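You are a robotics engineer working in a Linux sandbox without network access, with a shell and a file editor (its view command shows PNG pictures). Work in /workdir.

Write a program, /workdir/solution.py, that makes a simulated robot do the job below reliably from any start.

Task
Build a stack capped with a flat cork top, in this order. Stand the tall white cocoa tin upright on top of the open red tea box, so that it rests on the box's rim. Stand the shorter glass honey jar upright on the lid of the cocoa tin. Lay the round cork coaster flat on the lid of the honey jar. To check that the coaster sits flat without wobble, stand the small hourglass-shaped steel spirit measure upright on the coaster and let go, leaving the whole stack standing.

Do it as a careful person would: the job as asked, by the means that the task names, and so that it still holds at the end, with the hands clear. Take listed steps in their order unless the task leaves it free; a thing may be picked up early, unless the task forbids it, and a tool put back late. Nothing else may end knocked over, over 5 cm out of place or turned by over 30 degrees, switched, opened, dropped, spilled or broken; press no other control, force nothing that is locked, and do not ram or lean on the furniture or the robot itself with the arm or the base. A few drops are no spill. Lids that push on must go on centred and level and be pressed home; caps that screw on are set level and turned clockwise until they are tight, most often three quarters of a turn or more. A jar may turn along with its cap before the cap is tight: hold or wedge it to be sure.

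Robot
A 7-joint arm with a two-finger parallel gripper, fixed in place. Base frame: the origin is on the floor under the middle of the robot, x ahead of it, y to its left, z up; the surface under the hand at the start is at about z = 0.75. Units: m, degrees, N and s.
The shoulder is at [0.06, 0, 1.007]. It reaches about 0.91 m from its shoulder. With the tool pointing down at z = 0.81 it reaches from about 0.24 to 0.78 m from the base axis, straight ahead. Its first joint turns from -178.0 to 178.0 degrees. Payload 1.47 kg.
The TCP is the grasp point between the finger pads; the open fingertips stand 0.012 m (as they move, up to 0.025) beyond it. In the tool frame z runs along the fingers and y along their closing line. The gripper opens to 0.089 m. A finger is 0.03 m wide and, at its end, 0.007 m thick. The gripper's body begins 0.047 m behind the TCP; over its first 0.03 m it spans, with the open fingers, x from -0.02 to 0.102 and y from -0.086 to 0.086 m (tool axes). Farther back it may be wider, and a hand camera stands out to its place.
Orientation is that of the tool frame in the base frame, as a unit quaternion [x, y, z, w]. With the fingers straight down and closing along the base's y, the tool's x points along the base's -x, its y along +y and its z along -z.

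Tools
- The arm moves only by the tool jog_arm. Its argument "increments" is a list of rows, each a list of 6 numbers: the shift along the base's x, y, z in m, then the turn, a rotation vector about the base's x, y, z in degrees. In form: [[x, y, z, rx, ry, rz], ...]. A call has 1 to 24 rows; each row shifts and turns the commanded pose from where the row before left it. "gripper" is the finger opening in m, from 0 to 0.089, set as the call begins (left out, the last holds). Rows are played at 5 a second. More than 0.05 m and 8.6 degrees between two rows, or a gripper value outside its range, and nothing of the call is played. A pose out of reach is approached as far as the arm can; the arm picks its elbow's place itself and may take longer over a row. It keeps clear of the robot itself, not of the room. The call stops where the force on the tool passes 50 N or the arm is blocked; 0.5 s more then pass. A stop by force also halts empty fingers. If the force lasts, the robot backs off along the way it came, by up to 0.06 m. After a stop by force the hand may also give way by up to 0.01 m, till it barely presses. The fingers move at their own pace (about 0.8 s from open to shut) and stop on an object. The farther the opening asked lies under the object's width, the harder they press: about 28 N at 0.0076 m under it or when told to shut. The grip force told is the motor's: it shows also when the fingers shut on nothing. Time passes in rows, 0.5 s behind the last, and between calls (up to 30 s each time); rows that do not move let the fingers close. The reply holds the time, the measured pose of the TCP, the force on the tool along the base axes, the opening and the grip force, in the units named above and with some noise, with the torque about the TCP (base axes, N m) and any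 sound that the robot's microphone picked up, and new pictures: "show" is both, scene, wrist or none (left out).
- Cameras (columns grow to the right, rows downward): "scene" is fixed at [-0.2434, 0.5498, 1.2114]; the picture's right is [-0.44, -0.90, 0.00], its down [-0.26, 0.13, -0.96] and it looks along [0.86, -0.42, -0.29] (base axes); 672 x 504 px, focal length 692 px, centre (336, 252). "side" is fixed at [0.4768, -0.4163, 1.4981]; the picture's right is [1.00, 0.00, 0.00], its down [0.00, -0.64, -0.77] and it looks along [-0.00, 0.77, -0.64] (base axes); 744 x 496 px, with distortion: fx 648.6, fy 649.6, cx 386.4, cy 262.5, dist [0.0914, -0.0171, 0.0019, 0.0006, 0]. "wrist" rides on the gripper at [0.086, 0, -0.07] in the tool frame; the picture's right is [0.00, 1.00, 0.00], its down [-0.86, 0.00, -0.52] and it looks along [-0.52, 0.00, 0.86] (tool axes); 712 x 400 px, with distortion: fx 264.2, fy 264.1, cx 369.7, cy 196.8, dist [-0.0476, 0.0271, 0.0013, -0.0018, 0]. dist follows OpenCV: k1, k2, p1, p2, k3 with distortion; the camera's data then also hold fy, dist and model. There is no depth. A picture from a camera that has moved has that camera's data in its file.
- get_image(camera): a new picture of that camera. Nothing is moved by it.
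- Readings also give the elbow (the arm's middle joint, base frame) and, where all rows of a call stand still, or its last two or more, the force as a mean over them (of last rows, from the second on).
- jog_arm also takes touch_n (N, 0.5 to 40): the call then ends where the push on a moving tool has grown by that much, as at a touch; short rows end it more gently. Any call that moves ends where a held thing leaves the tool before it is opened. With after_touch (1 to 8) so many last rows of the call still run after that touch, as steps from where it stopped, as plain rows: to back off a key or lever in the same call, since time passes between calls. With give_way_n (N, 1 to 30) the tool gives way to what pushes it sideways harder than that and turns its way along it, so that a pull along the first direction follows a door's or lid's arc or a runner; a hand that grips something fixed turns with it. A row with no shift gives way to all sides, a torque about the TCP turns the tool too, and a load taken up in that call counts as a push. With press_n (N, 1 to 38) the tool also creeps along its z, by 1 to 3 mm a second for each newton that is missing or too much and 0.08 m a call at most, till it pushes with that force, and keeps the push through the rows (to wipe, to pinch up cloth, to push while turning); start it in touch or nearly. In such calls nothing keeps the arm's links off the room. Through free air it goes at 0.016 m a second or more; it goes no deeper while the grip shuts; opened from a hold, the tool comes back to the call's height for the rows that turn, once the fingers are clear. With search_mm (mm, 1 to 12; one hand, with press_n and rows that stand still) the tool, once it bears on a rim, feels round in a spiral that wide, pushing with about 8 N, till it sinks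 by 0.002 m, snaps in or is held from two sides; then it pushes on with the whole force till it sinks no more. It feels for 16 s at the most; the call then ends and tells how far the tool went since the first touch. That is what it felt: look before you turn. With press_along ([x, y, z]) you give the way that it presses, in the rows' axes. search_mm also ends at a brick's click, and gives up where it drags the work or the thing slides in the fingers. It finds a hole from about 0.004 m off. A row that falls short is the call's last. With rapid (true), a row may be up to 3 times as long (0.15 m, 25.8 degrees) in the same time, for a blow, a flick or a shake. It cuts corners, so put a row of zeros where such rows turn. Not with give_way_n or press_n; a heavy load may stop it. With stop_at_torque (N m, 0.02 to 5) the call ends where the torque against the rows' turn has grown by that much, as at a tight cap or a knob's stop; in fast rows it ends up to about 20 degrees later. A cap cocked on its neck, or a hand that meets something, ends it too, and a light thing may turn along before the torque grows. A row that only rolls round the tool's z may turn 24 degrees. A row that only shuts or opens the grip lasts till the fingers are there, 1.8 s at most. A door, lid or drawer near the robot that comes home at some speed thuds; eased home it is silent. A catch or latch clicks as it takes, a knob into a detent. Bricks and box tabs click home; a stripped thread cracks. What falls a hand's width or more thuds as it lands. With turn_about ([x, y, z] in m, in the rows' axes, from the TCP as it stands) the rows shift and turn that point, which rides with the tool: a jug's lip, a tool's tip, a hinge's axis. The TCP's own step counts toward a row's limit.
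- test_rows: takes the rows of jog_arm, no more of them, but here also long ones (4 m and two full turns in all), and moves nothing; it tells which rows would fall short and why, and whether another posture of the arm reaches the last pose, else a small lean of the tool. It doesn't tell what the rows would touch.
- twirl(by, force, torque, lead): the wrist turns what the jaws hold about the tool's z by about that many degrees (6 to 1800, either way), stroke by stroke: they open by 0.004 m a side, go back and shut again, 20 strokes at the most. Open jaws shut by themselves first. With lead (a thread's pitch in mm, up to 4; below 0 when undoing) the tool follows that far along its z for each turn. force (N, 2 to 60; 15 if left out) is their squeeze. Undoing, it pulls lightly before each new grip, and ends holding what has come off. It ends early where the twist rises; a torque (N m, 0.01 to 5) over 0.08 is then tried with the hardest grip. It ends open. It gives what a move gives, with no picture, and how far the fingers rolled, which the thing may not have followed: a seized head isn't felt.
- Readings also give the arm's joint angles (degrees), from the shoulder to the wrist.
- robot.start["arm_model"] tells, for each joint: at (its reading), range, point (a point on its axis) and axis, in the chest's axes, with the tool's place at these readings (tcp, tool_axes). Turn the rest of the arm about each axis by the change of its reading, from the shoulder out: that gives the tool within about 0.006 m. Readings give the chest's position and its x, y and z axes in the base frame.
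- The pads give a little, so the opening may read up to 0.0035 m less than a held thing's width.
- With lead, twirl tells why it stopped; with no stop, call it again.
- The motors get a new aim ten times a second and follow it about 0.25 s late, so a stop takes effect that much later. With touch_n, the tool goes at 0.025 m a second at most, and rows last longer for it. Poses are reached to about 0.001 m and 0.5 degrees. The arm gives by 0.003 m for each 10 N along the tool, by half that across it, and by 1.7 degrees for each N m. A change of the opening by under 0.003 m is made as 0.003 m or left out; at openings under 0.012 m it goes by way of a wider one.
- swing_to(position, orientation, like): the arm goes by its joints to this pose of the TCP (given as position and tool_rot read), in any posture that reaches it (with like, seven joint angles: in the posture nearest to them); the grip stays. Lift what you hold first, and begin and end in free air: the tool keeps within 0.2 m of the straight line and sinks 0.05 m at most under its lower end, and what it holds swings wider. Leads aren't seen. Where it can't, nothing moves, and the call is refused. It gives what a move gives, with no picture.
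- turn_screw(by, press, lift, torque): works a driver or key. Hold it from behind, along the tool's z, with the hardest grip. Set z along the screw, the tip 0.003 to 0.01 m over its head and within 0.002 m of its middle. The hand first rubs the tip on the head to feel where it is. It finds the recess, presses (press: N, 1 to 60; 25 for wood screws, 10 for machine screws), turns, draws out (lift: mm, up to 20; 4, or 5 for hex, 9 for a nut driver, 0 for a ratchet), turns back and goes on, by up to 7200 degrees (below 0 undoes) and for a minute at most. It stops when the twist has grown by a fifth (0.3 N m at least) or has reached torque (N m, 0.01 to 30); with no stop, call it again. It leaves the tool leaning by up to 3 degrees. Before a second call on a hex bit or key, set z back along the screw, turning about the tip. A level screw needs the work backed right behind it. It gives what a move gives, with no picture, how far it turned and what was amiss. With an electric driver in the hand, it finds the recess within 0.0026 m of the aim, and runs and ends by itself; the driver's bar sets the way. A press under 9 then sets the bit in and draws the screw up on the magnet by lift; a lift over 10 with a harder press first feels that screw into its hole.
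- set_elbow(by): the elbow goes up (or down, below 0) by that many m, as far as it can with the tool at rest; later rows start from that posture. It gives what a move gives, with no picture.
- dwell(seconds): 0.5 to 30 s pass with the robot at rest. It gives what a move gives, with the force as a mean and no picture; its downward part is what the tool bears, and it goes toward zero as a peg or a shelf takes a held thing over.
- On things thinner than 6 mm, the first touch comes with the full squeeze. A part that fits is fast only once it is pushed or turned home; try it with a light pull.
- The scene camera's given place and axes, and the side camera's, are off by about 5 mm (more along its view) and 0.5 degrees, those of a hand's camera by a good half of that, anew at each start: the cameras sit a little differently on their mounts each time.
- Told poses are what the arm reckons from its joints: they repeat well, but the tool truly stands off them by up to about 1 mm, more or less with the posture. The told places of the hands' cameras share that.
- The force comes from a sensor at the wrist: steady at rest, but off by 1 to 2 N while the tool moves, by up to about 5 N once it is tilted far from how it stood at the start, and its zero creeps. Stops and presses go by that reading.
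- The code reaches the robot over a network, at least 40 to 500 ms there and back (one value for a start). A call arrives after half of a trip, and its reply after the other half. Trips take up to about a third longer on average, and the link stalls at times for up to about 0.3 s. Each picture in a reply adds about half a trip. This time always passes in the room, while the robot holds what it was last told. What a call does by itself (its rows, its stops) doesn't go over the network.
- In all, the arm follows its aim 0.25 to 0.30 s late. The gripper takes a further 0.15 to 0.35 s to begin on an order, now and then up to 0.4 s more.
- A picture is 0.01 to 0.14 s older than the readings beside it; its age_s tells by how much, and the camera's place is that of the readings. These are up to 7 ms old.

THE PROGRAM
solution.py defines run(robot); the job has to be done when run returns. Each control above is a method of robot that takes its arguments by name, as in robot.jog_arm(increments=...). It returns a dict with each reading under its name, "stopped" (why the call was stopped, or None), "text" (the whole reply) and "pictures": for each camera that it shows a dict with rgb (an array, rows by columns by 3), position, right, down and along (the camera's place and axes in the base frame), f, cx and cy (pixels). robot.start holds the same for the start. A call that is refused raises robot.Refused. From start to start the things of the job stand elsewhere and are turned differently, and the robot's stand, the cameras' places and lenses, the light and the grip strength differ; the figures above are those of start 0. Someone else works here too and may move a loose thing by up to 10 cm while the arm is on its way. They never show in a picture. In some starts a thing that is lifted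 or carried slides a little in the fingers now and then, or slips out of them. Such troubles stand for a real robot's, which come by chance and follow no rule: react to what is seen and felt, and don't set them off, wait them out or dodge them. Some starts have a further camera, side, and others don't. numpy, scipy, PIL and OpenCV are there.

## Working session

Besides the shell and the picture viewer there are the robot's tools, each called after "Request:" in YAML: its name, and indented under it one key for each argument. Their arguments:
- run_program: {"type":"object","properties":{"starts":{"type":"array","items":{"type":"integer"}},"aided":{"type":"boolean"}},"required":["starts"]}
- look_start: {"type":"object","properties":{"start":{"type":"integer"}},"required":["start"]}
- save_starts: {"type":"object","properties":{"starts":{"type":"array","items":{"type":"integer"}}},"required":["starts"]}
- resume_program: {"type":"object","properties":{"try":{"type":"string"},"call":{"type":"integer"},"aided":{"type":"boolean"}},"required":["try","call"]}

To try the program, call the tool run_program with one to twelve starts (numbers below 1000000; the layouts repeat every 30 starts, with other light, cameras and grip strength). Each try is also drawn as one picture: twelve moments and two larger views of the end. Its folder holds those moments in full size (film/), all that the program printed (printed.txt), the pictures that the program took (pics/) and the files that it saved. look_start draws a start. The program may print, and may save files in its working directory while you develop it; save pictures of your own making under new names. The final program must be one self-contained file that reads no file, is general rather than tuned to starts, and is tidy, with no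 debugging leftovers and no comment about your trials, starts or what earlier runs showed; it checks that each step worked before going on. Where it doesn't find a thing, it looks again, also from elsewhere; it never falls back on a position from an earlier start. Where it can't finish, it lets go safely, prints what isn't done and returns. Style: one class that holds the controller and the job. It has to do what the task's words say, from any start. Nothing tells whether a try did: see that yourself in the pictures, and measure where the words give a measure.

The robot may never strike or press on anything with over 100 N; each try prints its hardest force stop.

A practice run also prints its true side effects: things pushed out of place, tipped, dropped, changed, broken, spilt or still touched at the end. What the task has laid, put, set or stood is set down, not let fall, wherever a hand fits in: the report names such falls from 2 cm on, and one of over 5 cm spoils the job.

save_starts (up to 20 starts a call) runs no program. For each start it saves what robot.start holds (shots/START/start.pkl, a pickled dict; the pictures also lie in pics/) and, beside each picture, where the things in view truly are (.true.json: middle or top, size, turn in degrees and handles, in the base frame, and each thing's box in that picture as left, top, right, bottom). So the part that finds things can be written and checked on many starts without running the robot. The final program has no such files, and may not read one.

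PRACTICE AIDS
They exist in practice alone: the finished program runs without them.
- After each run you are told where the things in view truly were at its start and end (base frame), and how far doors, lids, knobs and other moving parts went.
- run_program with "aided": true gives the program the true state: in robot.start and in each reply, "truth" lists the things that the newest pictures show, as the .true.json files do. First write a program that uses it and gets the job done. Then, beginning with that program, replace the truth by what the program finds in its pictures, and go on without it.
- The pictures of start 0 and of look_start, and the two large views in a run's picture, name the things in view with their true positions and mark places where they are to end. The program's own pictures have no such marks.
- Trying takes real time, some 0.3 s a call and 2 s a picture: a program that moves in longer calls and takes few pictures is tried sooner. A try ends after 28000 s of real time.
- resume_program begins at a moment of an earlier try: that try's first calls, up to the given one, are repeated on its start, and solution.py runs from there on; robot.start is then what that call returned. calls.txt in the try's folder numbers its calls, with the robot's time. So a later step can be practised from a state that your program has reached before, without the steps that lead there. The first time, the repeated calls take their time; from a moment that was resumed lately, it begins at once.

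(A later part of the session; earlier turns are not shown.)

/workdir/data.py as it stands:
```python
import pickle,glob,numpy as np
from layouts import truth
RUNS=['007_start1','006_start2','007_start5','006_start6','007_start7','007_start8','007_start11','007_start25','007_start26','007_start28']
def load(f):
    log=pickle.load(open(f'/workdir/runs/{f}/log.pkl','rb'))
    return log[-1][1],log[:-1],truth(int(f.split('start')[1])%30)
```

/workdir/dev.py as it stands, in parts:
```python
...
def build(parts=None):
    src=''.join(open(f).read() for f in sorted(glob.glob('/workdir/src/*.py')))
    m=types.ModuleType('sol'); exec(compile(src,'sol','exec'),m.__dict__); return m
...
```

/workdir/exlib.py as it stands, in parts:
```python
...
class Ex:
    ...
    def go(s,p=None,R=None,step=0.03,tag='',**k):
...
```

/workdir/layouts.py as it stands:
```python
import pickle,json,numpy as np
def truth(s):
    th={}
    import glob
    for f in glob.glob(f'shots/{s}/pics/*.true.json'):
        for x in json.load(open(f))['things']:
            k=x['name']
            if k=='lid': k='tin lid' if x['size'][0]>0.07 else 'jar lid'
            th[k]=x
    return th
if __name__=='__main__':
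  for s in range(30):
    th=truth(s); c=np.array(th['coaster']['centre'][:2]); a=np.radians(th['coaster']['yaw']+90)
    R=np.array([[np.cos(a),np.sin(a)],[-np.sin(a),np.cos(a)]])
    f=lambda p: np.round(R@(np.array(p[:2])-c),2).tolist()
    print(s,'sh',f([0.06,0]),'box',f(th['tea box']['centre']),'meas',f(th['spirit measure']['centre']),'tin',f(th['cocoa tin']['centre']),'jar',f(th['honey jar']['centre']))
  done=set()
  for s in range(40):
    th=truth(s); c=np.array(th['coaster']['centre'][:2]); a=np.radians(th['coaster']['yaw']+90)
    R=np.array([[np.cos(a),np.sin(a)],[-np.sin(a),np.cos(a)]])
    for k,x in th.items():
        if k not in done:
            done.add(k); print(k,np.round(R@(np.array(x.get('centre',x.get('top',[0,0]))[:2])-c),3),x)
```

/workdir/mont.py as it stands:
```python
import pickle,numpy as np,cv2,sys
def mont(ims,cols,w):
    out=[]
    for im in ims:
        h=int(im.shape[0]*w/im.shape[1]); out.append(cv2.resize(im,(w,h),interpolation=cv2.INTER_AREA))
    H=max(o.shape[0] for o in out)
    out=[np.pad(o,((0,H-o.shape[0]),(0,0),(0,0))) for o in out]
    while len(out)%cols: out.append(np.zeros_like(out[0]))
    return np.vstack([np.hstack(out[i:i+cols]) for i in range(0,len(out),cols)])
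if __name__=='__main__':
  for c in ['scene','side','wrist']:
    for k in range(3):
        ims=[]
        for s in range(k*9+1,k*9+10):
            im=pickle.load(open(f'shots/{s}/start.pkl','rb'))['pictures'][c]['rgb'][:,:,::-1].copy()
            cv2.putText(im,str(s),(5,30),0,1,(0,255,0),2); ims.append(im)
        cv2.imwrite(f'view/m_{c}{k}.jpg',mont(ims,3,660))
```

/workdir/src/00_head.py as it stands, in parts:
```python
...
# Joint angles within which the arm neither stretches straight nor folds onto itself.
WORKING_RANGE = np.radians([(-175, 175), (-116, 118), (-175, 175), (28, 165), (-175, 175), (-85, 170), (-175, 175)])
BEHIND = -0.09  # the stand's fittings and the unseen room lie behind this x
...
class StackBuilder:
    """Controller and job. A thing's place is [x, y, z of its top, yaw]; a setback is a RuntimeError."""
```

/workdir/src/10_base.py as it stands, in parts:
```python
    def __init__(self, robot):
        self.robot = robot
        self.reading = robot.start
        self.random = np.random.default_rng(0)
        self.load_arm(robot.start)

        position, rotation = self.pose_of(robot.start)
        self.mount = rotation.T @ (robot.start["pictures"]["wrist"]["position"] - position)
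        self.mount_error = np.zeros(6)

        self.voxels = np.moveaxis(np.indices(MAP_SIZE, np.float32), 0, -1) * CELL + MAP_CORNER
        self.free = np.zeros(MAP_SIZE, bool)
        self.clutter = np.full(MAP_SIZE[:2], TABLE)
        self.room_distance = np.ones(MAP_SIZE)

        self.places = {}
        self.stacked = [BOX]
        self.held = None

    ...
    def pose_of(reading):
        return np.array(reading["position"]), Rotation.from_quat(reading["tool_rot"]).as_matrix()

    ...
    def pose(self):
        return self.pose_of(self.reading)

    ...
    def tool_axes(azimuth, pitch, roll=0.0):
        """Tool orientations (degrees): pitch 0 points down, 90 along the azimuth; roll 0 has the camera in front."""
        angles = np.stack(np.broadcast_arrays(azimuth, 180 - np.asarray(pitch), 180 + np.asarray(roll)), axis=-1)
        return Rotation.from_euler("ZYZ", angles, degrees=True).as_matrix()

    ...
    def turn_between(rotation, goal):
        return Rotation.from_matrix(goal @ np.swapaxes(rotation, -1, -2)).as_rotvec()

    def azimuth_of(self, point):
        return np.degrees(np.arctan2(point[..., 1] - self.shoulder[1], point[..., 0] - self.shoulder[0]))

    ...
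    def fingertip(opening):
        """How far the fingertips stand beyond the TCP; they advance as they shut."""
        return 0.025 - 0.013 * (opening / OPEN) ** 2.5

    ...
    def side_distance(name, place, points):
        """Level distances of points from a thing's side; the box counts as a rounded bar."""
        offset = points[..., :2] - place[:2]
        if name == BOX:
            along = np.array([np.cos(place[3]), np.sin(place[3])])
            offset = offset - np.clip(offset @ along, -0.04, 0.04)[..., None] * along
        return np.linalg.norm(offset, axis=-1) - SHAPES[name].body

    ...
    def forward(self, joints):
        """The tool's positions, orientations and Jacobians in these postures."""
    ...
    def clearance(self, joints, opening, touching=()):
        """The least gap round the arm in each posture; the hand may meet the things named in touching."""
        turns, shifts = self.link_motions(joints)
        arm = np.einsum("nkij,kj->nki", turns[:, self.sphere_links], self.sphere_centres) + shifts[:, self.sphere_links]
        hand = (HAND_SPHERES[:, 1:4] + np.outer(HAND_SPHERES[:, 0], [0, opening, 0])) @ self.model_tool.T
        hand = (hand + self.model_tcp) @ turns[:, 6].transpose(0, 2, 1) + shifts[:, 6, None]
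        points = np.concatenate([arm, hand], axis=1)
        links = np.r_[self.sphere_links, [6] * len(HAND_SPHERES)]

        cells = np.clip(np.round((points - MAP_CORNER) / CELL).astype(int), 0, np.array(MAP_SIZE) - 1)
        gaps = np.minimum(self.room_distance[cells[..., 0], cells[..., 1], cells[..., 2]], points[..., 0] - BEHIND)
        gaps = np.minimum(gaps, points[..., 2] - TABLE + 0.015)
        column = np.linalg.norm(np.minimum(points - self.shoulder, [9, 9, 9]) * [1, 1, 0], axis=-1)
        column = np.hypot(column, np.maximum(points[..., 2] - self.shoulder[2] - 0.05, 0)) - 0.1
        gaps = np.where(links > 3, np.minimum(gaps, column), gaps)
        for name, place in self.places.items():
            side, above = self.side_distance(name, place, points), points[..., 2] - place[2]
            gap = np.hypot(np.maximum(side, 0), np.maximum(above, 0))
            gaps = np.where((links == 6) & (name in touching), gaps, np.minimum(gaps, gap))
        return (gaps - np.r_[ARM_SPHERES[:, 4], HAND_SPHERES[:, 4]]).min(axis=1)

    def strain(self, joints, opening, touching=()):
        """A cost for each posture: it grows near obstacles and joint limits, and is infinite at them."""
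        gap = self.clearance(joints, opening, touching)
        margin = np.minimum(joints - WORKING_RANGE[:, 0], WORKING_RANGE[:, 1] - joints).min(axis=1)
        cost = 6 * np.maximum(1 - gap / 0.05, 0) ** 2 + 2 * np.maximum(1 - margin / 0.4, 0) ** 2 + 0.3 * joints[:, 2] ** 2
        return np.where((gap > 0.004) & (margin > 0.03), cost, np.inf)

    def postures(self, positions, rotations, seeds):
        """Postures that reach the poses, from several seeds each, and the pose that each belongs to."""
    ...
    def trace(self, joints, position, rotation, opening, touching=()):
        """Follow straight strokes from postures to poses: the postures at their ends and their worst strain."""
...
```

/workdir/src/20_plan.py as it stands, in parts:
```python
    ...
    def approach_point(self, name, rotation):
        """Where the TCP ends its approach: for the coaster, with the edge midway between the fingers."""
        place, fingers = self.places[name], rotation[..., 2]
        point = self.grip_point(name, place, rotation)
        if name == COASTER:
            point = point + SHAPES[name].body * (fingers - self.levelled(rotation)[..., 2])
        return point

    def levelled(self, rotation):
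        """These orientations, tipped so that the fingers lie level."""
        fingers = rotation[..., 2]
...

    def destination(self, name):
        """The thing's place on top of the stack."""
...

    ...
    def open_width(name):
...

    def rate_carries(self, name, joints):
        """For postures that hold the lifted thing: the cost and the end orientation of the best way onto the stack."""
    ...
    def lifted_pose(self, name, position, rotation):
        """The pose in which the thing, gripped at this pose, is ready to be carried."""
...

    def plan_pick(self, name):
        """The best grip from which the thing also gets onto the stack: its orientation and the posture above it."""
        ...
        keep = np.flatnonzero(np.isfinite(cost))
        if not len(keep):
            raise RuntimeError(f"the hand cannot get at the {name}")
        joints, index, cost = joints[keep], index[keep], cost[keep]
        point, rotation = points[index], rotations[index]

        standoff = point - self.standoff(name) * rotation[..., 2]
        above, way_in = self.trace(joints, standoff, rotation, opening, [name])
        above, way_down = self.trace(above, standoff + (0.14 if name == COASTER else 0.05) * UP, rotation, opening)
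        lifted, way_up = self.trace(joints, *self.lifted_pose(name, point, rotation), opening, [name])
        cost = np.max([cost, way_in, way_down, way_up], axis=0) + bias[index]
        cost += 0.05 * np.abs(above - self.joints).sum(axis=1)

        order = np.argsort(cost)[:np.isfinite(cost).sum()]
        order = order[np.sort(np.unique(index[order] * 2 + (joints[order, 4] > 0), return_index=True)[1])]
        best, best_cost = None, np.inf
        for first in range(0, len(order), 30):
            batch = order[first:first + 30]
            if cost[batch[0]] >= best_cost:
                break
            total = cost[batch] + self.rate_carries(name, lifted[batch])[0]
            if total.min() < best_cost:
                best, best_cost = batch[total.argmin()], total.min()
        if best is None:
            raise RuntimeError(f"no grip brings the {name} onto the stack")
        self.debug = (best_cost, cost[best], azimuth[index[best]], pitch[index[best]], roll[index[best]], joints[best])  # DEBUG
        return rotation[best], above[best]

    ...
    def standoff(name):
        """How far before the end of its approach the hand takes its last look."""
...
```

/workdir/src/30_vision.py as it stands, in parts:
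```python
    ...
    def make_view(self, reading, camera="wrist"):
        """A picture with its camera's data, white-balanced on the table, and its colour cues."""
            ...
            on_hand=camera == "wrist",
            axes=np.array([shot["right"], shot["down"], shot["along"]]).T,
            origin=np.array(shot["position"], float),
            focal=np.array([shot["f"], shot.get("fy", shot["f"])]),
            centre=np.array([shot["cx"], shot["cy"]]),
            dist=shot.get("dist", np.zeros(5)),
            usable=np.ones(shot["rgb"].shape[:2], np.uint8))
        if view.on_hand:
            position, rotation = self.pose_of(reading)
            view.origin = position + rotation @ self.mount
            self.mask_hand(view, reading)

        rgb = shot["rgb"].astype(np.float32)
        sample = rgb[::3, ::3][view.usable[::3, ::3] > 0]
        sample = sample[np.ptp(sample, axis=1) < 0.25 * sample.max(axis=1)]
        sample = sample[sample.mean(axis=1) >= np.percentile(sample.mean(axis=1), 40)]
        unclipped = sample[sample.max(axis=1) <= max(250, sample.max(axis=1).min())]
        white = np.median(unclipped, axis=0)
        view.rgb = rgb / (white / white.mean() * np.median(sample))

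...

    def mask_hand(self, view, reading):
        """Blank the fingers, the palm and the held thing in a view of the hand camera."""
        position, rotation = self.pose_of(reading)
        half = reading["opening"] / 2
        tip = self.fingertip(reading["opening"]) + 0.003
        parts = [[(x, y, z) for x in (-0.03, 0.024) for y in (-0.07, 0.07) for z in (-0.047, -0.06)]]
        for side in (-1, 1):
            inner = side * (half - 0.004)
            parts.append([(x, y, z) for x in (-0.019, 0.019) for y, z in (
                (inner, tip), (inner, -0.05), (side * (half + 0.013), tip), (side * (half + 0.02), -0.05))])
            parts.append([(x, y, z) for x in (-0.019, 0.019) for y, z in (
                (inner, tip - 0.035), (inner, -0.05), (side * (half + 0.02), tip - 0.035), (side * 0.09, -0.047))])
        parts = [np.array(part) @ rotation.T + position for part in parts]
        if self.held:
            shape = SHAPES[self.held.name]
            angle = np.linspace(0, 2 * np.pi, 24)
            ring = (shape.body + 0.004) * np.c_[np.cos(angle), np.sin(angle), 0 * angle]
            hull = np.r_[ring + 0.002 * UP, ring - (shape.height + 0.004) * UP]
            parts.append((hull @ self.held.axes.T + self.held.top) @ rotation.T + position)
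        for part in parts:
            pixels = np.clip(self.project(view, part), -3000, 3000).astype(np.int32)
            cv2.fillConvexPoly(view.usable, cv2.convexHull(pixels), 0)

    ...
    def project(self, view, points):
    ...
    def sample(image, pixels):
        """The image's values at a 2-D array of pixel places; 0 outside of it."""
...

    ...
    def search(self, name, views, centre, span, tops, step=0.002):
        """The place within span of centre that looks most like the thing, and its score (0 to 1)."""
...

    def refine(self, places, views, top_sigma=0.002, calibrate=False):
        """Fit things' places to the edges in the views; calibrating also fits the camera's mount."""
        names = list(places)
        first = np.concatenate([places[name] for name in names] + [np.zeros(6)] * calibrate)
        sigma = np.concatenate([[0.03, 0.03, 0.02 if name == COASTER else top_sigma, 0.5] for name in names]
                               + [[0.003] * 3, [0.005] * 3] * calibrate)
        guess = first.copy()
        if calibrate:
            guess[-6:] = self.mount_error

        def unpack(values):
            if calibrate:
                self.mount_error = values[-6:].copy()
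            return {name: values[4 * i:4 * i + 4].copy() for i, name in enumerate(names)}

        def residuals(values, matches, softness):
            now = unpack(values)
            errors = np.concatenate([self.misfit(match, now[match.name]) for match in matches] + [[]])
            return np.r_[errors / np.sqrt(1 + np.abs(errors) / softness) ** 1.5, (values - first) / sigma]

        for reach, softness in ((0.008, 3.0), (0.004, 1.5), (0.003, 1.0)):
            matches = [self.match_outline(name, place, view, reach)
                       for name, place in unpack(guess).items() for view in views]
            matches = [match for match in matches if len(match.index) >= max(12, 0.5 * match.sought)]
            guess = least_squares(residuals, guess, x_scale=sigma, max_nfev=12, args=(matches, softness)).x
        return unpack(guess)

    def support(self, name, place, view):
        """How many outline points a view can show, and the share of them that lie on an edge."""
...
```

```bash
cd /workdir && cat > src/40_room.py <<'E'

    # ------------------------------------------------------------------ the room

    def carve(self, view):
        """Mark as free all that lies between a view's camera and bare table."""
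        smooth = cv2.GaussianBlur(view.rgb, (0, 0), 1.3)
        grey = smooth.mean(axis=2)
        slope = np.hypot(*(cv2.Sobel(smooth, -1, dx, 1 - dx, scale=0.125) for dx in (0, 1))).max(axis=2)
        plain = (np.ptp(smooth, axis=2) < 0.09 * grey) & (slope < 0.016) & (grey > 0.4) & (view.usable > 0)
        plain = cv2.morphologyEx(plain.astype(np.uint8), cv2.MORPH_OPEN, cv2.getStructuringElement(cv2.MORPH_ELLIPSE, (17, 17)))
        pixels = self.project(view, self.voxels.reshape(-1, MAP_SIZE[2], 3))
        self.free |= self.sample(self.largest_part(plain), pixels).reshape(MAP_SIZE) > 0
        self.seen += self.sample(view.usable, pixels).reshape(MAP_SIZE)

    @staticmethod
    def largest_part(mask):
        labels = ndimage.label(mask)[0]
        return (labels == 1 + np.bincount(labels.ravel(), minlength=2)[1:].argmax()).astype(np.uint8)

    @staticmethod
    def hull_of(mask):
        return cv2.fillConvexPoly(np.zeros_like(mask), cv2.convexHull(cv2.findNonZero(mask)), 1)

    def update_room(self):
        """Heights of the clutter, and distances from it and from all that lies beyond the table."""
        ground, levels = self.voxels[:, :, 0], self.voxels[0, 0, :, 2]
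        table = self.largest_part(self.free[..., 0])
        if not table.any():
            raise RuntimeError("the table is not in view")
        room = self.hull_of(table | (np.linalg.norm(ground[..., :2] - self.shoulder[:2], axis=-1) < 0.3))
        covered = cv2.erode(self.hull_of(table), np.ones((7, 7))) > table
        for name, place in self.footprints:
            covered &= self.side_distance(name, place, ground) > 0.025

        rooted = np.cumprod(~self.free, axis=2, dtype=bool)
        loose = ~self.free & (self.seen > 1) & (levels < TABLE + 0.17)
        heights = np.where(rooted | loose, levels, TABLE).max(axis=2)
        self.clutter = np.where(covered, np.minimum(heights, TABLE + 0.3), TABLE)
        solid = (levels <= self.clutter[..., None]) | (room == 0)[..., None]
        self.room_distance = ndimage.distance_transform_edt(~solid) * CELL
E
python3 - <<'E'
import re
p='/workdir/src/10_base.py'; s=open(p).read()
s=s.replace("        self.clutter = np.full","        self.seen = np.zeros(MAP_SIZE, int)\n        self.footprints = []\n        self.clutter = np.full")
s=s.replace("np.linalg.norm(np.minimum(points - self.shoulder, [9, 9, 9]) * [1, 1, 0], axis=-1)","np.linalg.norm(points[..., :2] - self.shoulder[:2], axis=-1)")
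open(p,'w').write(s)
p='/workdir/src/30_vision.py'; s=open(p).read()
s=s.replace("for x in (-0.03, 0.024) for y in (-0.07, 0.07) for z in (-0.047, -0.06)]]","for x in (-0.03, 0.029) for y in (-0.07, 0.07) for z in (-0.045, -0.06)]]")
open(p,'w').write(s)
E
cat > t12.py <<'E'
from data import *; import dev,time,types,sys,cv2
from mont import mont
m=dev.build()
KEY={m.BOX:'tea box',m.TIN:'tin lid',m.JAR:'jar lid',m.COASTER:'coaster',m.MEASURE:'spirit measure'}
ims=[]
for f in sys.argv[1:]:
    st,log,th=load(f); b=m.StackBuilder(types.SimpleNamespace(start=st))
    b.places={n:np.r_[th[k]['centre'][:2],th[k]['foot_top_z'][1],np.radians(th[k]['yaw'])] for n,k in KEY.items()}
    b.footprints=list(b.places.items()); t=time.time()
    for _,r in log[:6]+log[7:9]: b.carve(b.make_view(r))
    t1=time.time(); b.update_room(); print(t1-t,time.time()-t1)
    im=cv2.applyColorMap(((b.clutter-.75)/.3*255).astype(np.uint8),cv2.COLORMAP_TURBO); im[b.clutter<=.75]=255; im[b.room_distance[...,-1]==0]=90
    im=cv2.resize(im,None,fx=4,fy=4,interpolation=0)
    px=lambda p:(int((p[1]+.805)*400),int((p[0]+.305)*400))
    for n,p in b.places.items(): cv2.circle(im,px(p),int(m.SHAPES[n].body*400),(0,0,0),1)
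    for k,x in th.items():
        if k in('mug','tall glass'): cv2.circle(im,px(x['centre']),14,(255,0,255),1)
    ims.append(im[::-1,::-1].copy())
cv2.imwrite('view/a.jpg',mont(ims,3,660))
E
python3 t12.py 007_start25 007_start11 007_start5 007_start28 007_start7 007_start8
```

```text
1.1996331214904785 0.08147788047790527
1.1969950199127197 0.08137202262878418
1.0913760662078857 0.0786135196685791
1.168848991394043 0.09815359115600586
1.104125738143921 0.08513140678405762
1.2511451244354248 0.08892488479614258
```

View /workdir/view/a.jpg

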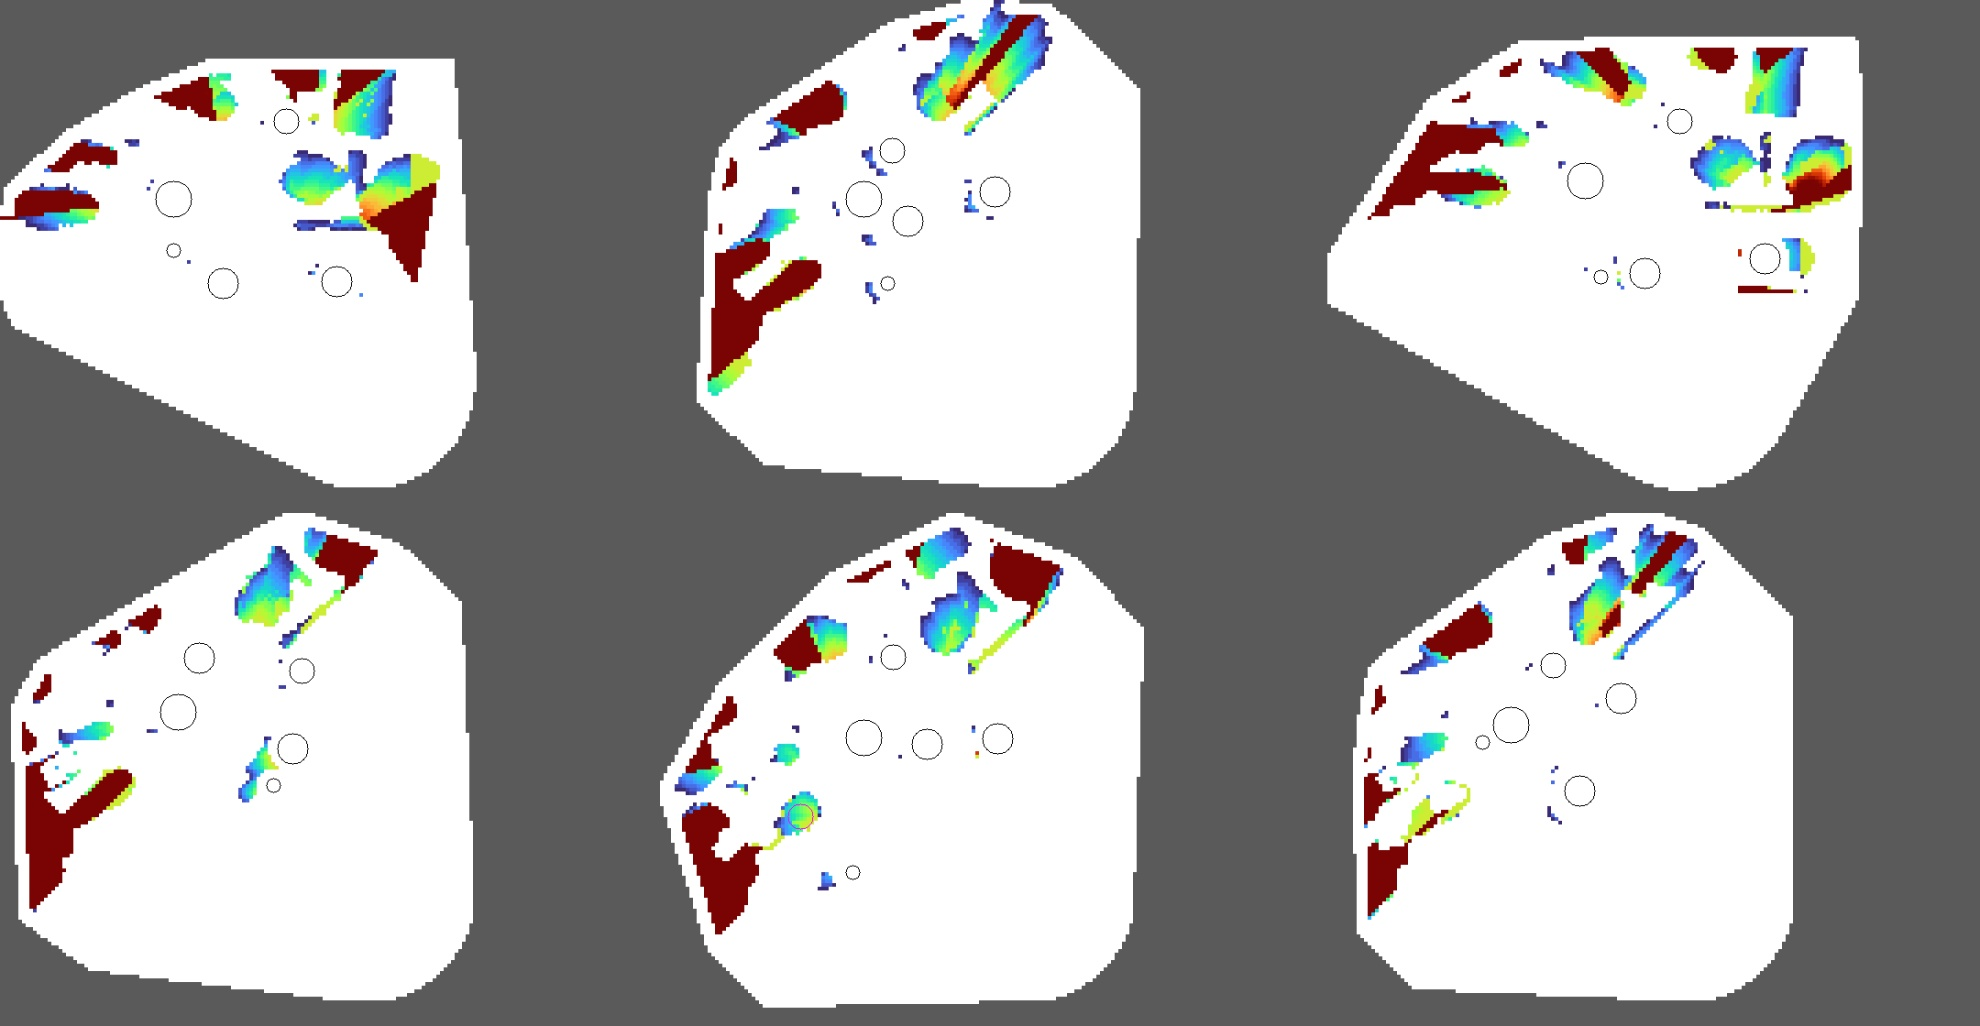

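```bash
cd /workdir && python3 - <<'E'
p='src/20_plan.py'; s=open(p).read()
s=s.replace("""        above, way_down = self.trace(above, standoff + (0.14 if name == COASTER else 0.05) * UP, rotation, opening)
""","""        above, way_down = self.trace(above, standoff + (0.14 if name == COASTER else 0.05) * UP, rotation, opening, [name])
""")
s=s.replace("""        self.debug = (best_cost, cost[best], azimuth[index[best]], pitch[index[best]], roll[index[best]], joints[best])  # DEBUG
""","""        print("PLAN", name, "cost %.2f %.2f" % (best_cost, cost[best]), azimuth[index[best]], pitch[index[best]], roll[index[best]], np.degrees(joints[best]).round())  # DEBUG
""")
open(p,'w').write(s)
p='src/30_vision.py'; s=open(p).read()
s=s.replace("""            position, rotation = self.pose_of(reading)
            view.origin = position + rotation @ self.mount
            self.mask_hand(view, reading)
""","""            view.position, view.rotation = self.pose_of(reading)
            view.origin = view.position + view.rotation @ self.mount
            self.mask_hand(view, reading["opening"])
""")
s=s.replace('''    def mask_hand(self, view, reading):
        """Blank the fingers, the palm and the held thing in a view of the hand camera."""
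        position, rotation = self.pose_of(reading)
        half = reading["opening"] / 2
        tip = self.fingertip(reading["opening"]) + 0.003
''','''    def mask_hand(self, view, opening):
        """Blank the fingers, the palm and the held thing in a view of the hand camera."""
        position, rotation = view.position, view.rotation
        half, tip = opening / 2, self.fingertip(opening) + 0.003
''')
s=s.replace("0.02 if name == COASTER else top_sigma","0.02 if calibrate and name == COASTER else 0.001").replace("views, top_sigma=0.002, calibrate","views, calibrate")
s+='''
    def align_on_fingers(self, views):
        """Shift the hand camera's mount sideways so that the open fingers appear round the TCP."""
        across, edges = np.arange(0.036, 0.054, 0.0002), []
        for side in (-1, 1):
            strip = np.array([[(x, side * y, 0.012) for y in across] for x in np.linspace(-0.008, 0.008, 7)])
            profiles = [self.sample(view.rgb, self.project(view, strip @ view.rotation.T + view.position)).mean(axis=(0, 2))
                        for view in views]
            edges.append(across[ndimage.gaussian_filter1d(np.median(profiles, axis=0), 2, order=1).argmin()])
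        print("FINGERS", edges, self.mount_error)  # DEBUG
        if abs(sum(edges) - OPEN) < 0.004:
            self.mount_error[0] -= (edges[1] - edges[0]) / 2
'''
open(p,'w').write(s)
E
cat > src/50_motion.py <<'E'

    # ------------------------------------------------------------------ moving

    def jog(self, rows, **options):
        """Play rows; gives why they were stopped, if they were."""
        self.reading = self.robot.jog_arm(increments=np.asarray(rows, float).tolist(), **options)
        self.check_hold()
        return self.reading["stopped"]

    def check_hold(self):
        if self.held and abs(self.reading["opening"] - self.held.opening) > 0.004:
            name, self.held = self.held.name, None
            raise RuntimeError(f"the {name} slipped out of the fingers")

    def set_grip(self, opening):
        self.jog(np.zeros((4, 6)), gripper=opening)

    def look(self):
        self.jog(np.zeros((1, 6)), show="wrist")
        return self.make_view(self.reading)

    def move(self, position, rotation=None, stride=0.035, **options):
        """A straight stroke through free air that starts and ends softly."""
        start, axes = self.pose
        turn = np.zeros(3) if rotation is None else np.degrees(self.turn_between(axes, rotation))
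        count = 2 + int(1.5 * max(np.linalg.norm(position - start) / stride, np.linalg.norm(turn) / 8))
        time = np.linspace(0, 1, count + 1)
        rows = np.outer(np.diff(3 * time ** 2 - 2 * time ** 3), np.r_[position - start, turn])
        for part in np.array_split(rows, -(-count // 24)):
            if self.jog(part, **options):
                raise RuntimeError(f"the arm was stopped ({self.reading['stopped']})")
        if np.linalg.norm(self.pose[0] - position) > 0.006:
            raise RuntimeError("the arm fell short of its aim")

    def feel(self, position, stride):
        """Creep toward a position; True if the tool touched something on the way."""
        shift = position - self.pose[0]
        count = 1 + int(np.linalg.norm(shift) / stride)
        rows = np.tile(np.r_[shift / count, 0, 0, 0], (count, 1))
        return any(self.jog(part, touch_n=3) for part in np.array_split(rows, -(-count // 24)))

    def travel(self, goal):
        """Go by the joints to a posture, by way of another where that keeps farther from things."""
        for _ in range(4):
            start, opening = self.joints, self.reading["opening"]
            detours = self.random.normal(size=(200, 7)) * np.linspace(0, 0.6, 200)[:, None]
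            vias = np.clip((start + goal) / 2 + detours, *WORKING_RANGE.T)
            paths = np.concatenate([np.linspace(start, vias, 12, axis=1), np.linspace(vias, goal, 12, axis=1)], axis=1)
            gaps = self.clearance(paths.reshape(-1, 7), opening).reshape(len(vias), -1)
            least = min(0.015, gaps[0, 0] - 0.005, gaps[0, -1] - 0.005)
            cost = 10 * np.mean(np.maximum(1 - gaps / 0.08, 0) ** 2, axis=1) + 0.5 * np.linalg.norm(detours, axis=1)
            cost[gaps.min(axis=1) < least] = np.inf
            print("TRAVEL", cost.argmin(), round(cost.min(), 2), gaps[cost.argmin()].min().round(3), np.degrees(goal).round())  # DEBUG
            if not np.isfinite(cost.min()):
                continue
            corners = [start, goal] if cost.argmin() == 0 else [start, vias[cost.argmin()], goal]
            try:
                for begin, end in zip(corners, corners[1:]):
                    for joints in np.linspace(begin, end, 2 + int(np.abs(end - begin)[:6].max() / 0.9))[1:]:
                        self.swing(joints)
                return
            except self.robot.Refused as error:
                print("REFUSED", error)  # DEBUG
                continue
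        raise RuntimeError("the arm found no free way")

    def swing(self, joints):
        position, rotation, _ = self.forward(joints[None])
        self.reading = self.robot.swing_to(position=position[0].tolist(), like=np.degrees(joints).tolist(),
                                           orientation=Rotation.from_matrix(rotation[0]).as_quat().tolist())
        self.check_hold()
        if self.reading["stopped"]:
            raise RuntimeError(f"the arm was stopped ({self.reading['stopped']})")

    def reach(self, positions, rotations):
        """Travel to the easiest of these poses; False if none is safe."""
        joints, _ = self.postures(positions, rotations, 6)
        if not len(joints):
            return False
        cost = self.strain(joints, self.reading["opening"]) + 0.2 * np.abs(joints - self.joints).sum(axis=1)
        if cost.min() > 6:
            return False
        self.travel(joints[cost.argmin()])
        return True
E
cat > src/60_look.py <<'E'

    # ------------------------------------------------------------------ looking

    def overlook(self, first_azimuth):
        """Views from two arcs above the table, as far as the table is seen to go."""
        spots = [(first_azimuth + turn, radius, pitch) for turn in range(-120, 121, 30) for radius, pitch in ((0.4, 36), (0.58, 30))]
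        azimuth, radius, pitch = np.array(spots).T
        positions = np.c_[radius * np.cos(np.radians(azimuth)), radius * np.sin(np.radians(azimuth)), 0 * radius]
        positions += [*self.shoulder[:2], max([TABLE + 0.39] + [place[2] + 0.12 for place in self.places.values()])]
        rotations, waiting, views = self.tool_axes(azimuth, pitch), list(range(len(spots))), []
        while True:
            waiting.sort(key=lambda spot: np.linalg.norm(positions[spot] - self.pose[0]))
            spot = next((spot for spot in waiting if self.reach(positions[[spot]], rotations[[spot]])), None)
            if spot is None:
                return views
            waiting.remove(spot)
            views.append(self.look())
            self.carve(views[-1])
            self.update_room()

    def survey(self):
        """Find all things, calibrate the hand camera on them and map the clutter."""
        self.set_grip(OPEN)
        azimuth, views = self.azimuth_of(self.pose[0]), []
        for shift in (0, 15):
            views += self.overlook(azimuth + shift)
            found = {name: self.search(name, views, self.shoulder + [0.35, 0.1, 0], 0.65, self.likely_tops(name), 0.003)
                     for name in STACK}
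            print("SURVEY", len(views), {n: (p.round(3).tolist(), round(s, 2)) for n, (p, s) in found.items()})  # DEBUG
            missing = [name for name, (_, score) in found.items() if score < 0.4]
            if not missing:
                break
        else:
            raise RuntimeError(f"the {' and the '.join(missing)} cannot be found")
        places = self.refine({name: place for name, (place, _) in found.items()}, views, calibrate=True)
        self.align_on_fingers(views)
        for name, place in places.items():
            self.note(name, place)

    @staticmethod
    def likely_tops(name):
        """Heights at which a loose thing's top may be; the coaster may lie on something."""
        return TABLE + SHAPES[name].height + (np.arange(0, 0.12, 0.01) if name == COASTER else np.zeros(1))

    def note(self, name, place):
        print("NOTE", name, place.round(4), "t", self.reading["time"])  # DEBUG
        self.places[name] = place
        self.footprints.append((name, place))

    def spot(self, name, view, span):
        """The thing's place as one view shows it, at or within span of where it was; None if it doesn't."""
        guess = self.places[name]
        for searching in (False, True):
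            if searching:
                guess, score = self.search(name, [view], guess, span, [guess[2]])
                print("SEARCH", name, guess.round(3), round(score, 2))  # DEBUG
                if score < 0.35:
                    return None
            place = self.refine({name: guess}, [view])[name]
            sought, share = self.support(name, place, view)
            print("SPOT", name, ((place - self.places[name]) * 1000).round(1), sought, round(share, 2))  # DEBUG
            if sought >= 20 and share > 0.55:
                return place
        return None

    def locate(self, name, span=0.13):
        """Bring a thing's place up to date, from here or else from the sides; gives how far it has moved."""
        before = self.places[name]
        position, rotation = self.pose
        sideways = np.cross(UP, rotation[:, 2] if abs(rotation[2, 1]) > 0.5 else rotation[:, 0])
        sideways /= np.linalg.norm(sideways)
        for step in (0, 0.1, -0.1):
            if step:
                aside = position + 0.05 * UP + step * sideways
                if not np.isfinite(self.trace(self.joints[None], aside, rotation, self.reading["opening"], [name])[1][0]):
                    continue
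                self.move(aside)
            view = self.look()
            place = self.spot(name, view, span)
            if place is not None:
                self.note(name, place)
                self.carve(view)
                return np.linalg.norm(place[:2] - before[:2])
        raise RuntimeError(f"the {name} is not where it was")
E
cat > src/70_job.py <<'E'

    # ------------------------------------------------------------------ the job

    def pick(self, name):
        """Grip a thing and lift it to its carrying height."""
        self.update_room()
        rotation, above = self.plan_pick(name)
        self.set_grip(self.open_width(name))
        self.travel(above)
        for _ in range(2):
            if self.locate(name) > 0.015:
                raise RuntimeError(f"the {name} has been moved")
            self.move(self.approach_point(name, rotation) - self.standoff(name) * rotation[:, 2], rotation)
        if self.feel(self.approach_point(name, rotation), 0.004):
            raise RuntimeError(f"the fingers touched something at the {name}")
        place, axes = self.places[name], np.eye(3)
        if name == COASTER:
            place, axes = self.raise_edge(rotation)
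        self.set_grip(0.0)
        if abs(self.reading["opening"] - SHAPES[name].width + 0.001) > 0.004:
            raise RuntimeError(f"the fingers did not close on the {name}")

        position, rotation = self.pose
        top = rotation.T @ (place[:3] - position) * [1, name == COASTER, 1]
        self.held = SimpleNamespace(name=name, top=top, axes=rotation.T @ axes, opening=self.reading["opening"], origin=self.pose)
        self.look()  # DEBUG
        self.move(*self.lifted_pose(name, position, rotation), stride=0.025)

    def raise_edge(self, rotation):
        """Tip the coaster up with the lower finger till it lies along the fingers; gives its place and axes."""
        place, fingers, level = self.places[COASTER], rotation[:, 2], self.levelled(rotation)
        axes = rotation @ level.T
        pivot = place[:3] - SHAPES[COASTER].height * UP + PEDESTAL * level[:, 2]
        top = pivot + axes @ (place[:3] - pivot)
        self.move(top - SHAPES[COASTER].depth * axes[:, 2] - PINCH_REACH * fingers, stride=0.006, gripper=0.014)
        return np.r_[top, 0], axes

    def hold_point(self, rotation):
        """Where the TCP is when the held thing stands on the stack."""
        return self.destination(self.held.name)[:3] - rotation @ self.held.top

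    def put(self, name):
        """Carry the held thing over the stack, set it down by touch and let go."""
        height = self.pose[0][2]
        for _ in range(3):
            cost, rotations = self.rate_carries(name, self.joints[None])
            if not np.isfinite(cost[0]):
                raise RuntimeError(f"the {name} cannot be brought over the stack")
            rotation = rotations[0]
            self.move(np.r_[self.hold_point(rotation)[:2], height], rotation)
            if self.locate(self.stacked[-1]) < 0.015:
                break
        else:
            raise RuntimeError("the stack does not keep its place")
        goal = self.hold_point(rotation)
        self.move(np.r_[goal[:2], height], rotation)
        self.move(goal + 0.035 * UP, rotation)
        self.lower(goal)
        self.let_go()
        self.places[name] = self.destination(name)

    def lower(self, goal):
        """Lower the held thing till it stands; a touch above the goal counts once it repeats."""
        touched = np.inf
        for _ in range(5):
            if not self.feel(goal - 0.008 * UP, 0.0016):
                raise RuntimeError(f"the {self.held.name} found nothing to stand on")
            height = self.pose[0][2]
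            print("TOUCH", round(height - goal[2], 4), self.reading["wrist_force"])  # DEBUG
            if height < goal[2] + 0.003 or height > touched - 0.001:
                return
            touched = height
        raise RuntimeError(f"the {self.held.name} does not come to rest")

    def let_go(self):
        """Open the fingers and draw them back till the camera has the thing in view."""
        name, self.held = self.held.name, None
        self.set_grip(0.018 if name == COASTER else OPEN)
        position, rotation = self.pose
        self.move(position - (self.standoff(name) + 0.015) * rotation[:, 2], stride=0.02)
        if name == COASTER:
            self.move(self.pose[0] + 0.12 * UP)

    def stack(self, name):
        """Put a thing on the stack and see that it stands there, well centred."""
        self.pick(name)
        self.put(name)
        if self.locate(name, 0.05) > 0.012:
            raise RuntimeError(f"the {name} stands off centre")
        self.stacked.append(name)

    def recover(self):
        """Get the hand empty and into free air."""
        if self.held:
            position, rotation = self.held.origin
            self.move(np.r_[position[:2], self.pose[0][2]], rotation)
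            self.feel(position - 0.01 * UP, 0.004)
            self.let_go()
        else:
            position, rotation = self.pose
            self.set_grip(OPEN if abs(rotation[2, 1]) < 0.5 else PINCH_OPENING)
            self.move(position - 0.06 * rotation[:, 2])
            self.move(self.pose[0] + 0.06 * UP)

    def build(self):
        self.survey()
        for name in STACK[1:]:
            for attempt in range(3):
                try:
                    self.stack(name)
                    break
                except RuntimeError as setback:
                    print(f"Setback: {setback}.")
                    if "slipped" in str(setback):  # DEBUG
                        self.look(); self.robot.dwell(seconds=2); self.jog(np.zeros((1, 6)), show="both")  # DEBUG
                    self.recover()
            else:
                print("Not done:", name)
                return


def run(robot):
    StackBuilder(robot).build()
E
cat > dev.py <<'E'
import glob,numpy as np,types,sys
def source(debug=True):
    s=''.join(open(f).read() for f in sorted(glob.glob('/workdir/src/*.py')))
    if not debug: s=''.join(l for l in s.splitlines(True) if '# DEBUG' not in l)
    return s
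def build():
    m=types.ModuleType('sol'); exec(compile(source(),'sol','exec'),m.__dict__); return m
WRAP='''

_run=run
def run(robot):
    import pickle,traceback
    np.set_printoptions(suppress=True,linewidth=170)
    log=[]; box={}
    class Spy:
        start=robot.start; Refused=robot.Refused
        def __getattr__(s,k):
            f=getattr(robot,k)
            def g(**a):
                r=f(**a); b=box['b']
                log.append((k,a,r,dict(held=b.held,places=dict(b.places),mount_error=b.mount_error.copy(),stacked=list(b.stacked))))
                extra={x:y for x,y in a.items() if x in('gripper','touch_n','show')}
                print('  #%d'%len(log),k[:5],len(a.get('increments',[])),extra,'t',r['time'],r['position'],np.round(r['joint angles']).astype(int),'F',r['wrist_force'],'T',r['ft_torque'],'o',r['opening'],r['stopped'] or '',[l for l in r['text'].splitlines() if 'sound' in l or 'heard' in l] or '')
                return r
            return g
    box['b']=b=StackBuilder(Spy())
    try: b.build()
    except Exception: traceback.print_exc(); print(traceback.format_exc())
    pickle.dump((robot.start,log,b.clutter),open('log.pkl','wb'))
'''
if __name__=='__main__':
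    final='final' in sys.argv
    open('/workdir/solution.py','w').write(source(False) if final else source()+WRAP)
E
python3 dev.py && python3 -c "import solution" && df -h /workdir | tail -1
```

```text
/dev/vda        252G  2.0G   80G   3% /
```

Request:
run_program:
  starts: [2]

```text
start 2: the program ran to its end; ended at 23 s after 15 calls; force stops 0; side effects: none; picture: runs/008_start2/film.png
truly, at the start (base frame, m): cocoa tin middle [0.475, 0.174, 0.813], turned 144.0 degrees; tea box middle [0.342, 0.204, 0.789], turned 30.0 degrees; honey jar middle [0.528, 0.279, 0.798], turned 96.0 degrees; lid middle [0.475, 0.174, 0.87], turned 144.0 degrees; coaster middle [0.481, 0.438, 0.815], turned -45.0 degrees; lid middle [0.528, 0.279, 0.842], turned 96.0 degrees; spirit measure middle [0.155, 0.482, 0.794], turned 14.0 degrees; paper straw middle [0.136, 0.745, 0.858], turned -39.0 degrees; paper straw middle [0.081, 0.76, 0.858], turned -170.0 degrees; paper straw middle [0.142, 0.756, 0.858], turned -5.0 degrees; paper straw middle [0.082, 0.769, 0.858], turned 179.0 degrees; paper straw middle [0.143, 0.766, 0.858], turned 8.0 degrees; mug middle [0.265, 0.612, 0.797], turned 155.0 degrees; paper straw middle [0.141, 0.775, 0.858], turned 19.0 degrees; tall glass middle [0.205, 0.7, 0.825], turned -45.0 degrees; paper straw middle [0.136, 0.783, 0.858], turned 31.0 degrees
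truly, at the end (base frame, m): cocoa tin middle [0.475, 0.174, 0.813], turned 144.0 degrees; tea box middle [0.342, 0.204, 0.789], turned 30.0 degrees; honey jar middle [0.528, 0.279, 0.798], turned 96.0 degrees; lid middle [0.475, 0.174, 0.87], turned 144.0 degrees; coaster middle [0.481, 0.438, 0.815], turned -45.0 degrees; lid middle [0.528, 0.279, 0.842], turned 96.0 degrees; spirit measure middle [0.155, 0.482, 0.794], turned 14.0 degrees; dial middle [0.481, 0.438, 0.798], turned to 0.0 degrees (shut 0.0, open 355.0); kitchen timer middle [0.481, 0.438, 0.767], turned -45.0 degrees; mug middle [0.265, 0.612, 0.797], turned 155.0 degrees
truly, parts that move: dial turns from 0 (shut) to 355 (open) degrees: 0 at the start, 0 to 0 on the way, 0 at the end; syrup pump slides from 0 (shut) to 13 (open) mm: -0 at the start, -0 to -0 on the way, -0 at the end
22 121 -47  64  38] F [0.1, 0.0, -0.5] T [0.02, 0.03, -0.02] o 0.0889  
  #14 swing 0 {} t 22.4 [0.2744, 0.3377, 1.1395] [-58  60 143 134 -54  71  41] F [-0.3, 0.3, -0.2] T [-0.02, 0.0, -0.05] o 0.0889  
  #15 jog_a 1 {'show': 'wrist'} t 23.2 [0.2743, 0.3377, 1.1395] [-58  60 143 134 -54  71  41] F [-0.2, 0.3, -0.2] T [-0.01, -0.01, -0.04] o 0.0889  
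TRAVEL 0 inf -0.032 [ -2.  -2.   0. 103.  -0.  50.   0.]
TRAVEL 0 inf -0.032 [ -2.  -2.   0. 103.  -0.  50.   0.]
TRAVEL 0 inf -0.032 [ -2.  -2.   0. 103.  -0.  50.   0.]
TRAVEL 0 inf -0.032 [ -2.  -2.   0. 103.  -0.  50.   0.]
Traceback (most recent call last):
  File "solution.py", line 906, in run
    try: b.build()
         ~~~~~~~^^
  File "solution.py", line 869, in build
    self.survey()
    ~~~~~~~~~~~^^
  File "solution.py", line 705, in survey
    views += self.overlook(azimuth + shift)
             ~~~~~~~~~~~~~^^^^^^^^^^^^^^^^^
  File "solution.py", line 692, in overlook
    spot = next((spot for spot in waiting if self.reach(positions[[spot]], rotations[[spot]])), None)
  File "solution.py", line 692, in <genexpr>
    spot = next((spot for spot in waiting if self.reach(positions[[spot]], rotations[[spot]])), None)
                                             ~~~~~~~~~~^^^^^^^^^^^^^^^^^^^^^^^^^^^^^^^^^^^^^^
  File "solution.py", line 678, in reach
    self.travel(joints[cost.argmin()])
    ~~~~~~~~~~~^^^^^^^^^^^^^^^^^^^^^^^
  File "solution.py", line 660, in travel
    raise RuntimeError("the arm found no free way")
RuntimeError: the arm found no free way
Traceback (most recent call last):
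  File "solution.py", line 906, in run
    try: b.build()
         ~~~~~~~^^
  File "solution.py", line 869, in build
    self.survey()
    ~~~~~~~~~~~^^
  File "solution.py", line 705, in survey
    views += self.overlook(azimuth + shift)
             ~~~~~~~~~~~~~^^^^^^^^^^^^^^^^^
  File "solution.py", line 692, in overlook
    spot = next((spot for spot in waiting if self.reach(positions[[spot]], rotations[[spot]])), None)
  File "solution.py", line 692, in <genexpr>
    spot = next((spot for spot in waiting if self.reach(positions[[spot]], rotations[[spot]])), None)
                                             ~~~~~~~~~~^^^^^^^^^^^^^^^^^^^^^^^^^^^^^^^^^^^^^^
  File "solution.py", line 678, in reach
    self.travel(joints[cost.argmin()])
    ~~~~~~~~~~~^^^^^^^^^^^^^^^^^^^^^^^
  File "solution.py", line 660, in travel
    raise RuntimeError("the arm found no free way")
RuntimeError: the arm found no free way
```

```bash
cd /workdir && cut -c1-170 runs/008_start2/printed.txt | head -32
```

```text
  #1 jog_a 4 {'gripper': 0.089} t 1.4 [0.079, 0.4561, 1.1295] [ 87  -3   1  94   0  89 -92] F [0.0, -0.1, -0.1] T [0.01, 0.0, 0.0] o 0.0889  
TRAVEL 37 0.73 0.042 [107. -43. -14. 138. -18.  49.  14.]
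  #2 swing 0 {} t 3.2 [0.2406, 0.4023, 1.0834] [ 97 -19 -28 118  -8  68 -44] F [-0.1, -0.2, -0.3] T [0.03, 0.01, 0.0] o 0.0889  
  #3 swing 0 {} t 5.0 [0.0758, 0.3992, 1.1403] [104 -43 -12 138 -15  49  12] F [0.0, 0.3, -0.1] T [-0.01, 0.04, -0.01] o 0.0889  
  #4 jog_a 1 {'show': 'wrist'} t 5.8 [0.0765, 0.3992, 1.1404] [104 -43 -12 138 -15  49  12] F [0.1, 0.3, 0.0] T [-0.02, 0.04, -0.01] o 0.0889  
TRAVEL 21 0.59 0.048 [116.  -3. -28. 103.  -2.  50.   1.]
  #5 swing 0 {} t 7.5 [0.0663, 0.4825, 1.1028] [107 -19 -15 122  -9  52   6] F [-0.1, -0.1, -0.6] T [0.06, 0.01, -0.02] o 0.0889  
  #6 swing 0 {} t 8.8 [0.0844, 0.58, 1.1402] [106  -2 -18 103  -1  50   1] F [-0.1, 0.1, 0.0] T [-0.01, 0.01, -0.02] o 0.0889  
  #7 jog_a 1 {'show': 'wrist'} t 9.6 [0.0842, 0.5796, 1.1399] [106  -2 -18 103  -1  50   1] F [-0.1, 0.1, -0.2] T [0.02, 0.02, -0.02] o 0.0889  
TRAVEL 110 3.36 0.005 [ 58.  -2.   0. 103.  -0.  50.   0.]
  #8 swing 0 {} t 11.1 [0.1229, 0.4764, 1.0777] [102 -13 -12 117 -18  61  22] F [-0.2, 0.4, -0.4] T [-0.03, -0.01, -0.03] o 0.0889  
  #9 swing 0 {} t 13.5 [0.3695, 0.4903, 1.1392] [ 58  -2   0 103   0  50   0] F [-0.1, 0.0, -0.3] T [0.01, 0.0, -0.03] o 0.0889  
  #10 jog_a 1 {'show': 'wrist'} t 15.2 [0.3706, 0.4902, 1.1404] [ 58  -2  -1 102   0  50   0] F [0.0, 0.1, -0.2] T [0.01, 0.02, -0.02] o 0.0889  
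TRAVEL 77 4.01 0.01 [-58.  60. 143. 134. -54.  70.  41.]
  #11 swing 0 {} t 17.2 [0.2395, 0.5452, 1.0201] [ 29  10  49 105 -20  54  17] F [0.1, 0.2, -0.1] T [-0.03, 0.04, 0.0] o 0.0889  
  #12 swing 0 {} t 19.0 [0.1227, 0.5584, 1.0795] [ -3  21 100 108 -38  57  35] F [-0.1, 0.1, -0.3] T [-0.01, 0.01, -0.02] o 0.0889  
  #13 swing 0 {} t 20.3 [0.2048, 0.4636, 1.08] [-31  41 122 121 -47  64  38] F [0.1, 0.0, -0.5] T [0.02, 0.03, -0.02] o 0.0889  
  #14 swing 0 {} t 22.4 [0.2744, 0.3377, 1.1395] [-58  60 143 134 -54  71  41] F [-0.3, 0.3, -0.2] T [-0.02, 0.0, -0.05] o 0.0889  
  #15 jog_a 1 {'show': 'wrist'} t 23.2 [0.2743, 0.3377, 1.1395] [-58  60 143 134 -54  71  41] F [-0.2, 0.3, -0.2] T [-0.01, -0.01, -0.04] o 0.0889  
TRAVEL 0 inf -0.032 [ -2.  -2.   0. 103.  -0.  50.   0.]
TRAVEL 0 inf -0.032 [ -2.  -2.   0. 103.  -0.  50.   0.]
TRAVEL 0 inf -0.032 [ -2.  -2.   0. 103.  -0.  50.   0.]
TRAVEL 0 inf -0.032 [ -2.  -2.   0. 103.  -0.  50.   0.]
Traceback (most recent call last):
  File "solution.py", line 906, in run
    try: b.build()
         ~~~~~~~^^
  File "solution.py", line 869, in build
    self.survey()
    ~~~~~~~~~~~^^
  File "solution.py", line 705, in survey
    views += self.overlook(azimuth + shift)
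```

```bash
cd /workdir && sed -i 's/((0.4, 36), (0.58, 30))/((0.46, 26), (0.62, 35))/; s/TABLE + 0.39\]/TABLE + 0.4]/' src/60_look.py && sed -i 's/(-116, 118), (-175, 175), (28, 165)/(-116, 118), (-100, 100), (28, 165)/' src/00_head.py && python3 dev.py
```

```text
(no output)
```

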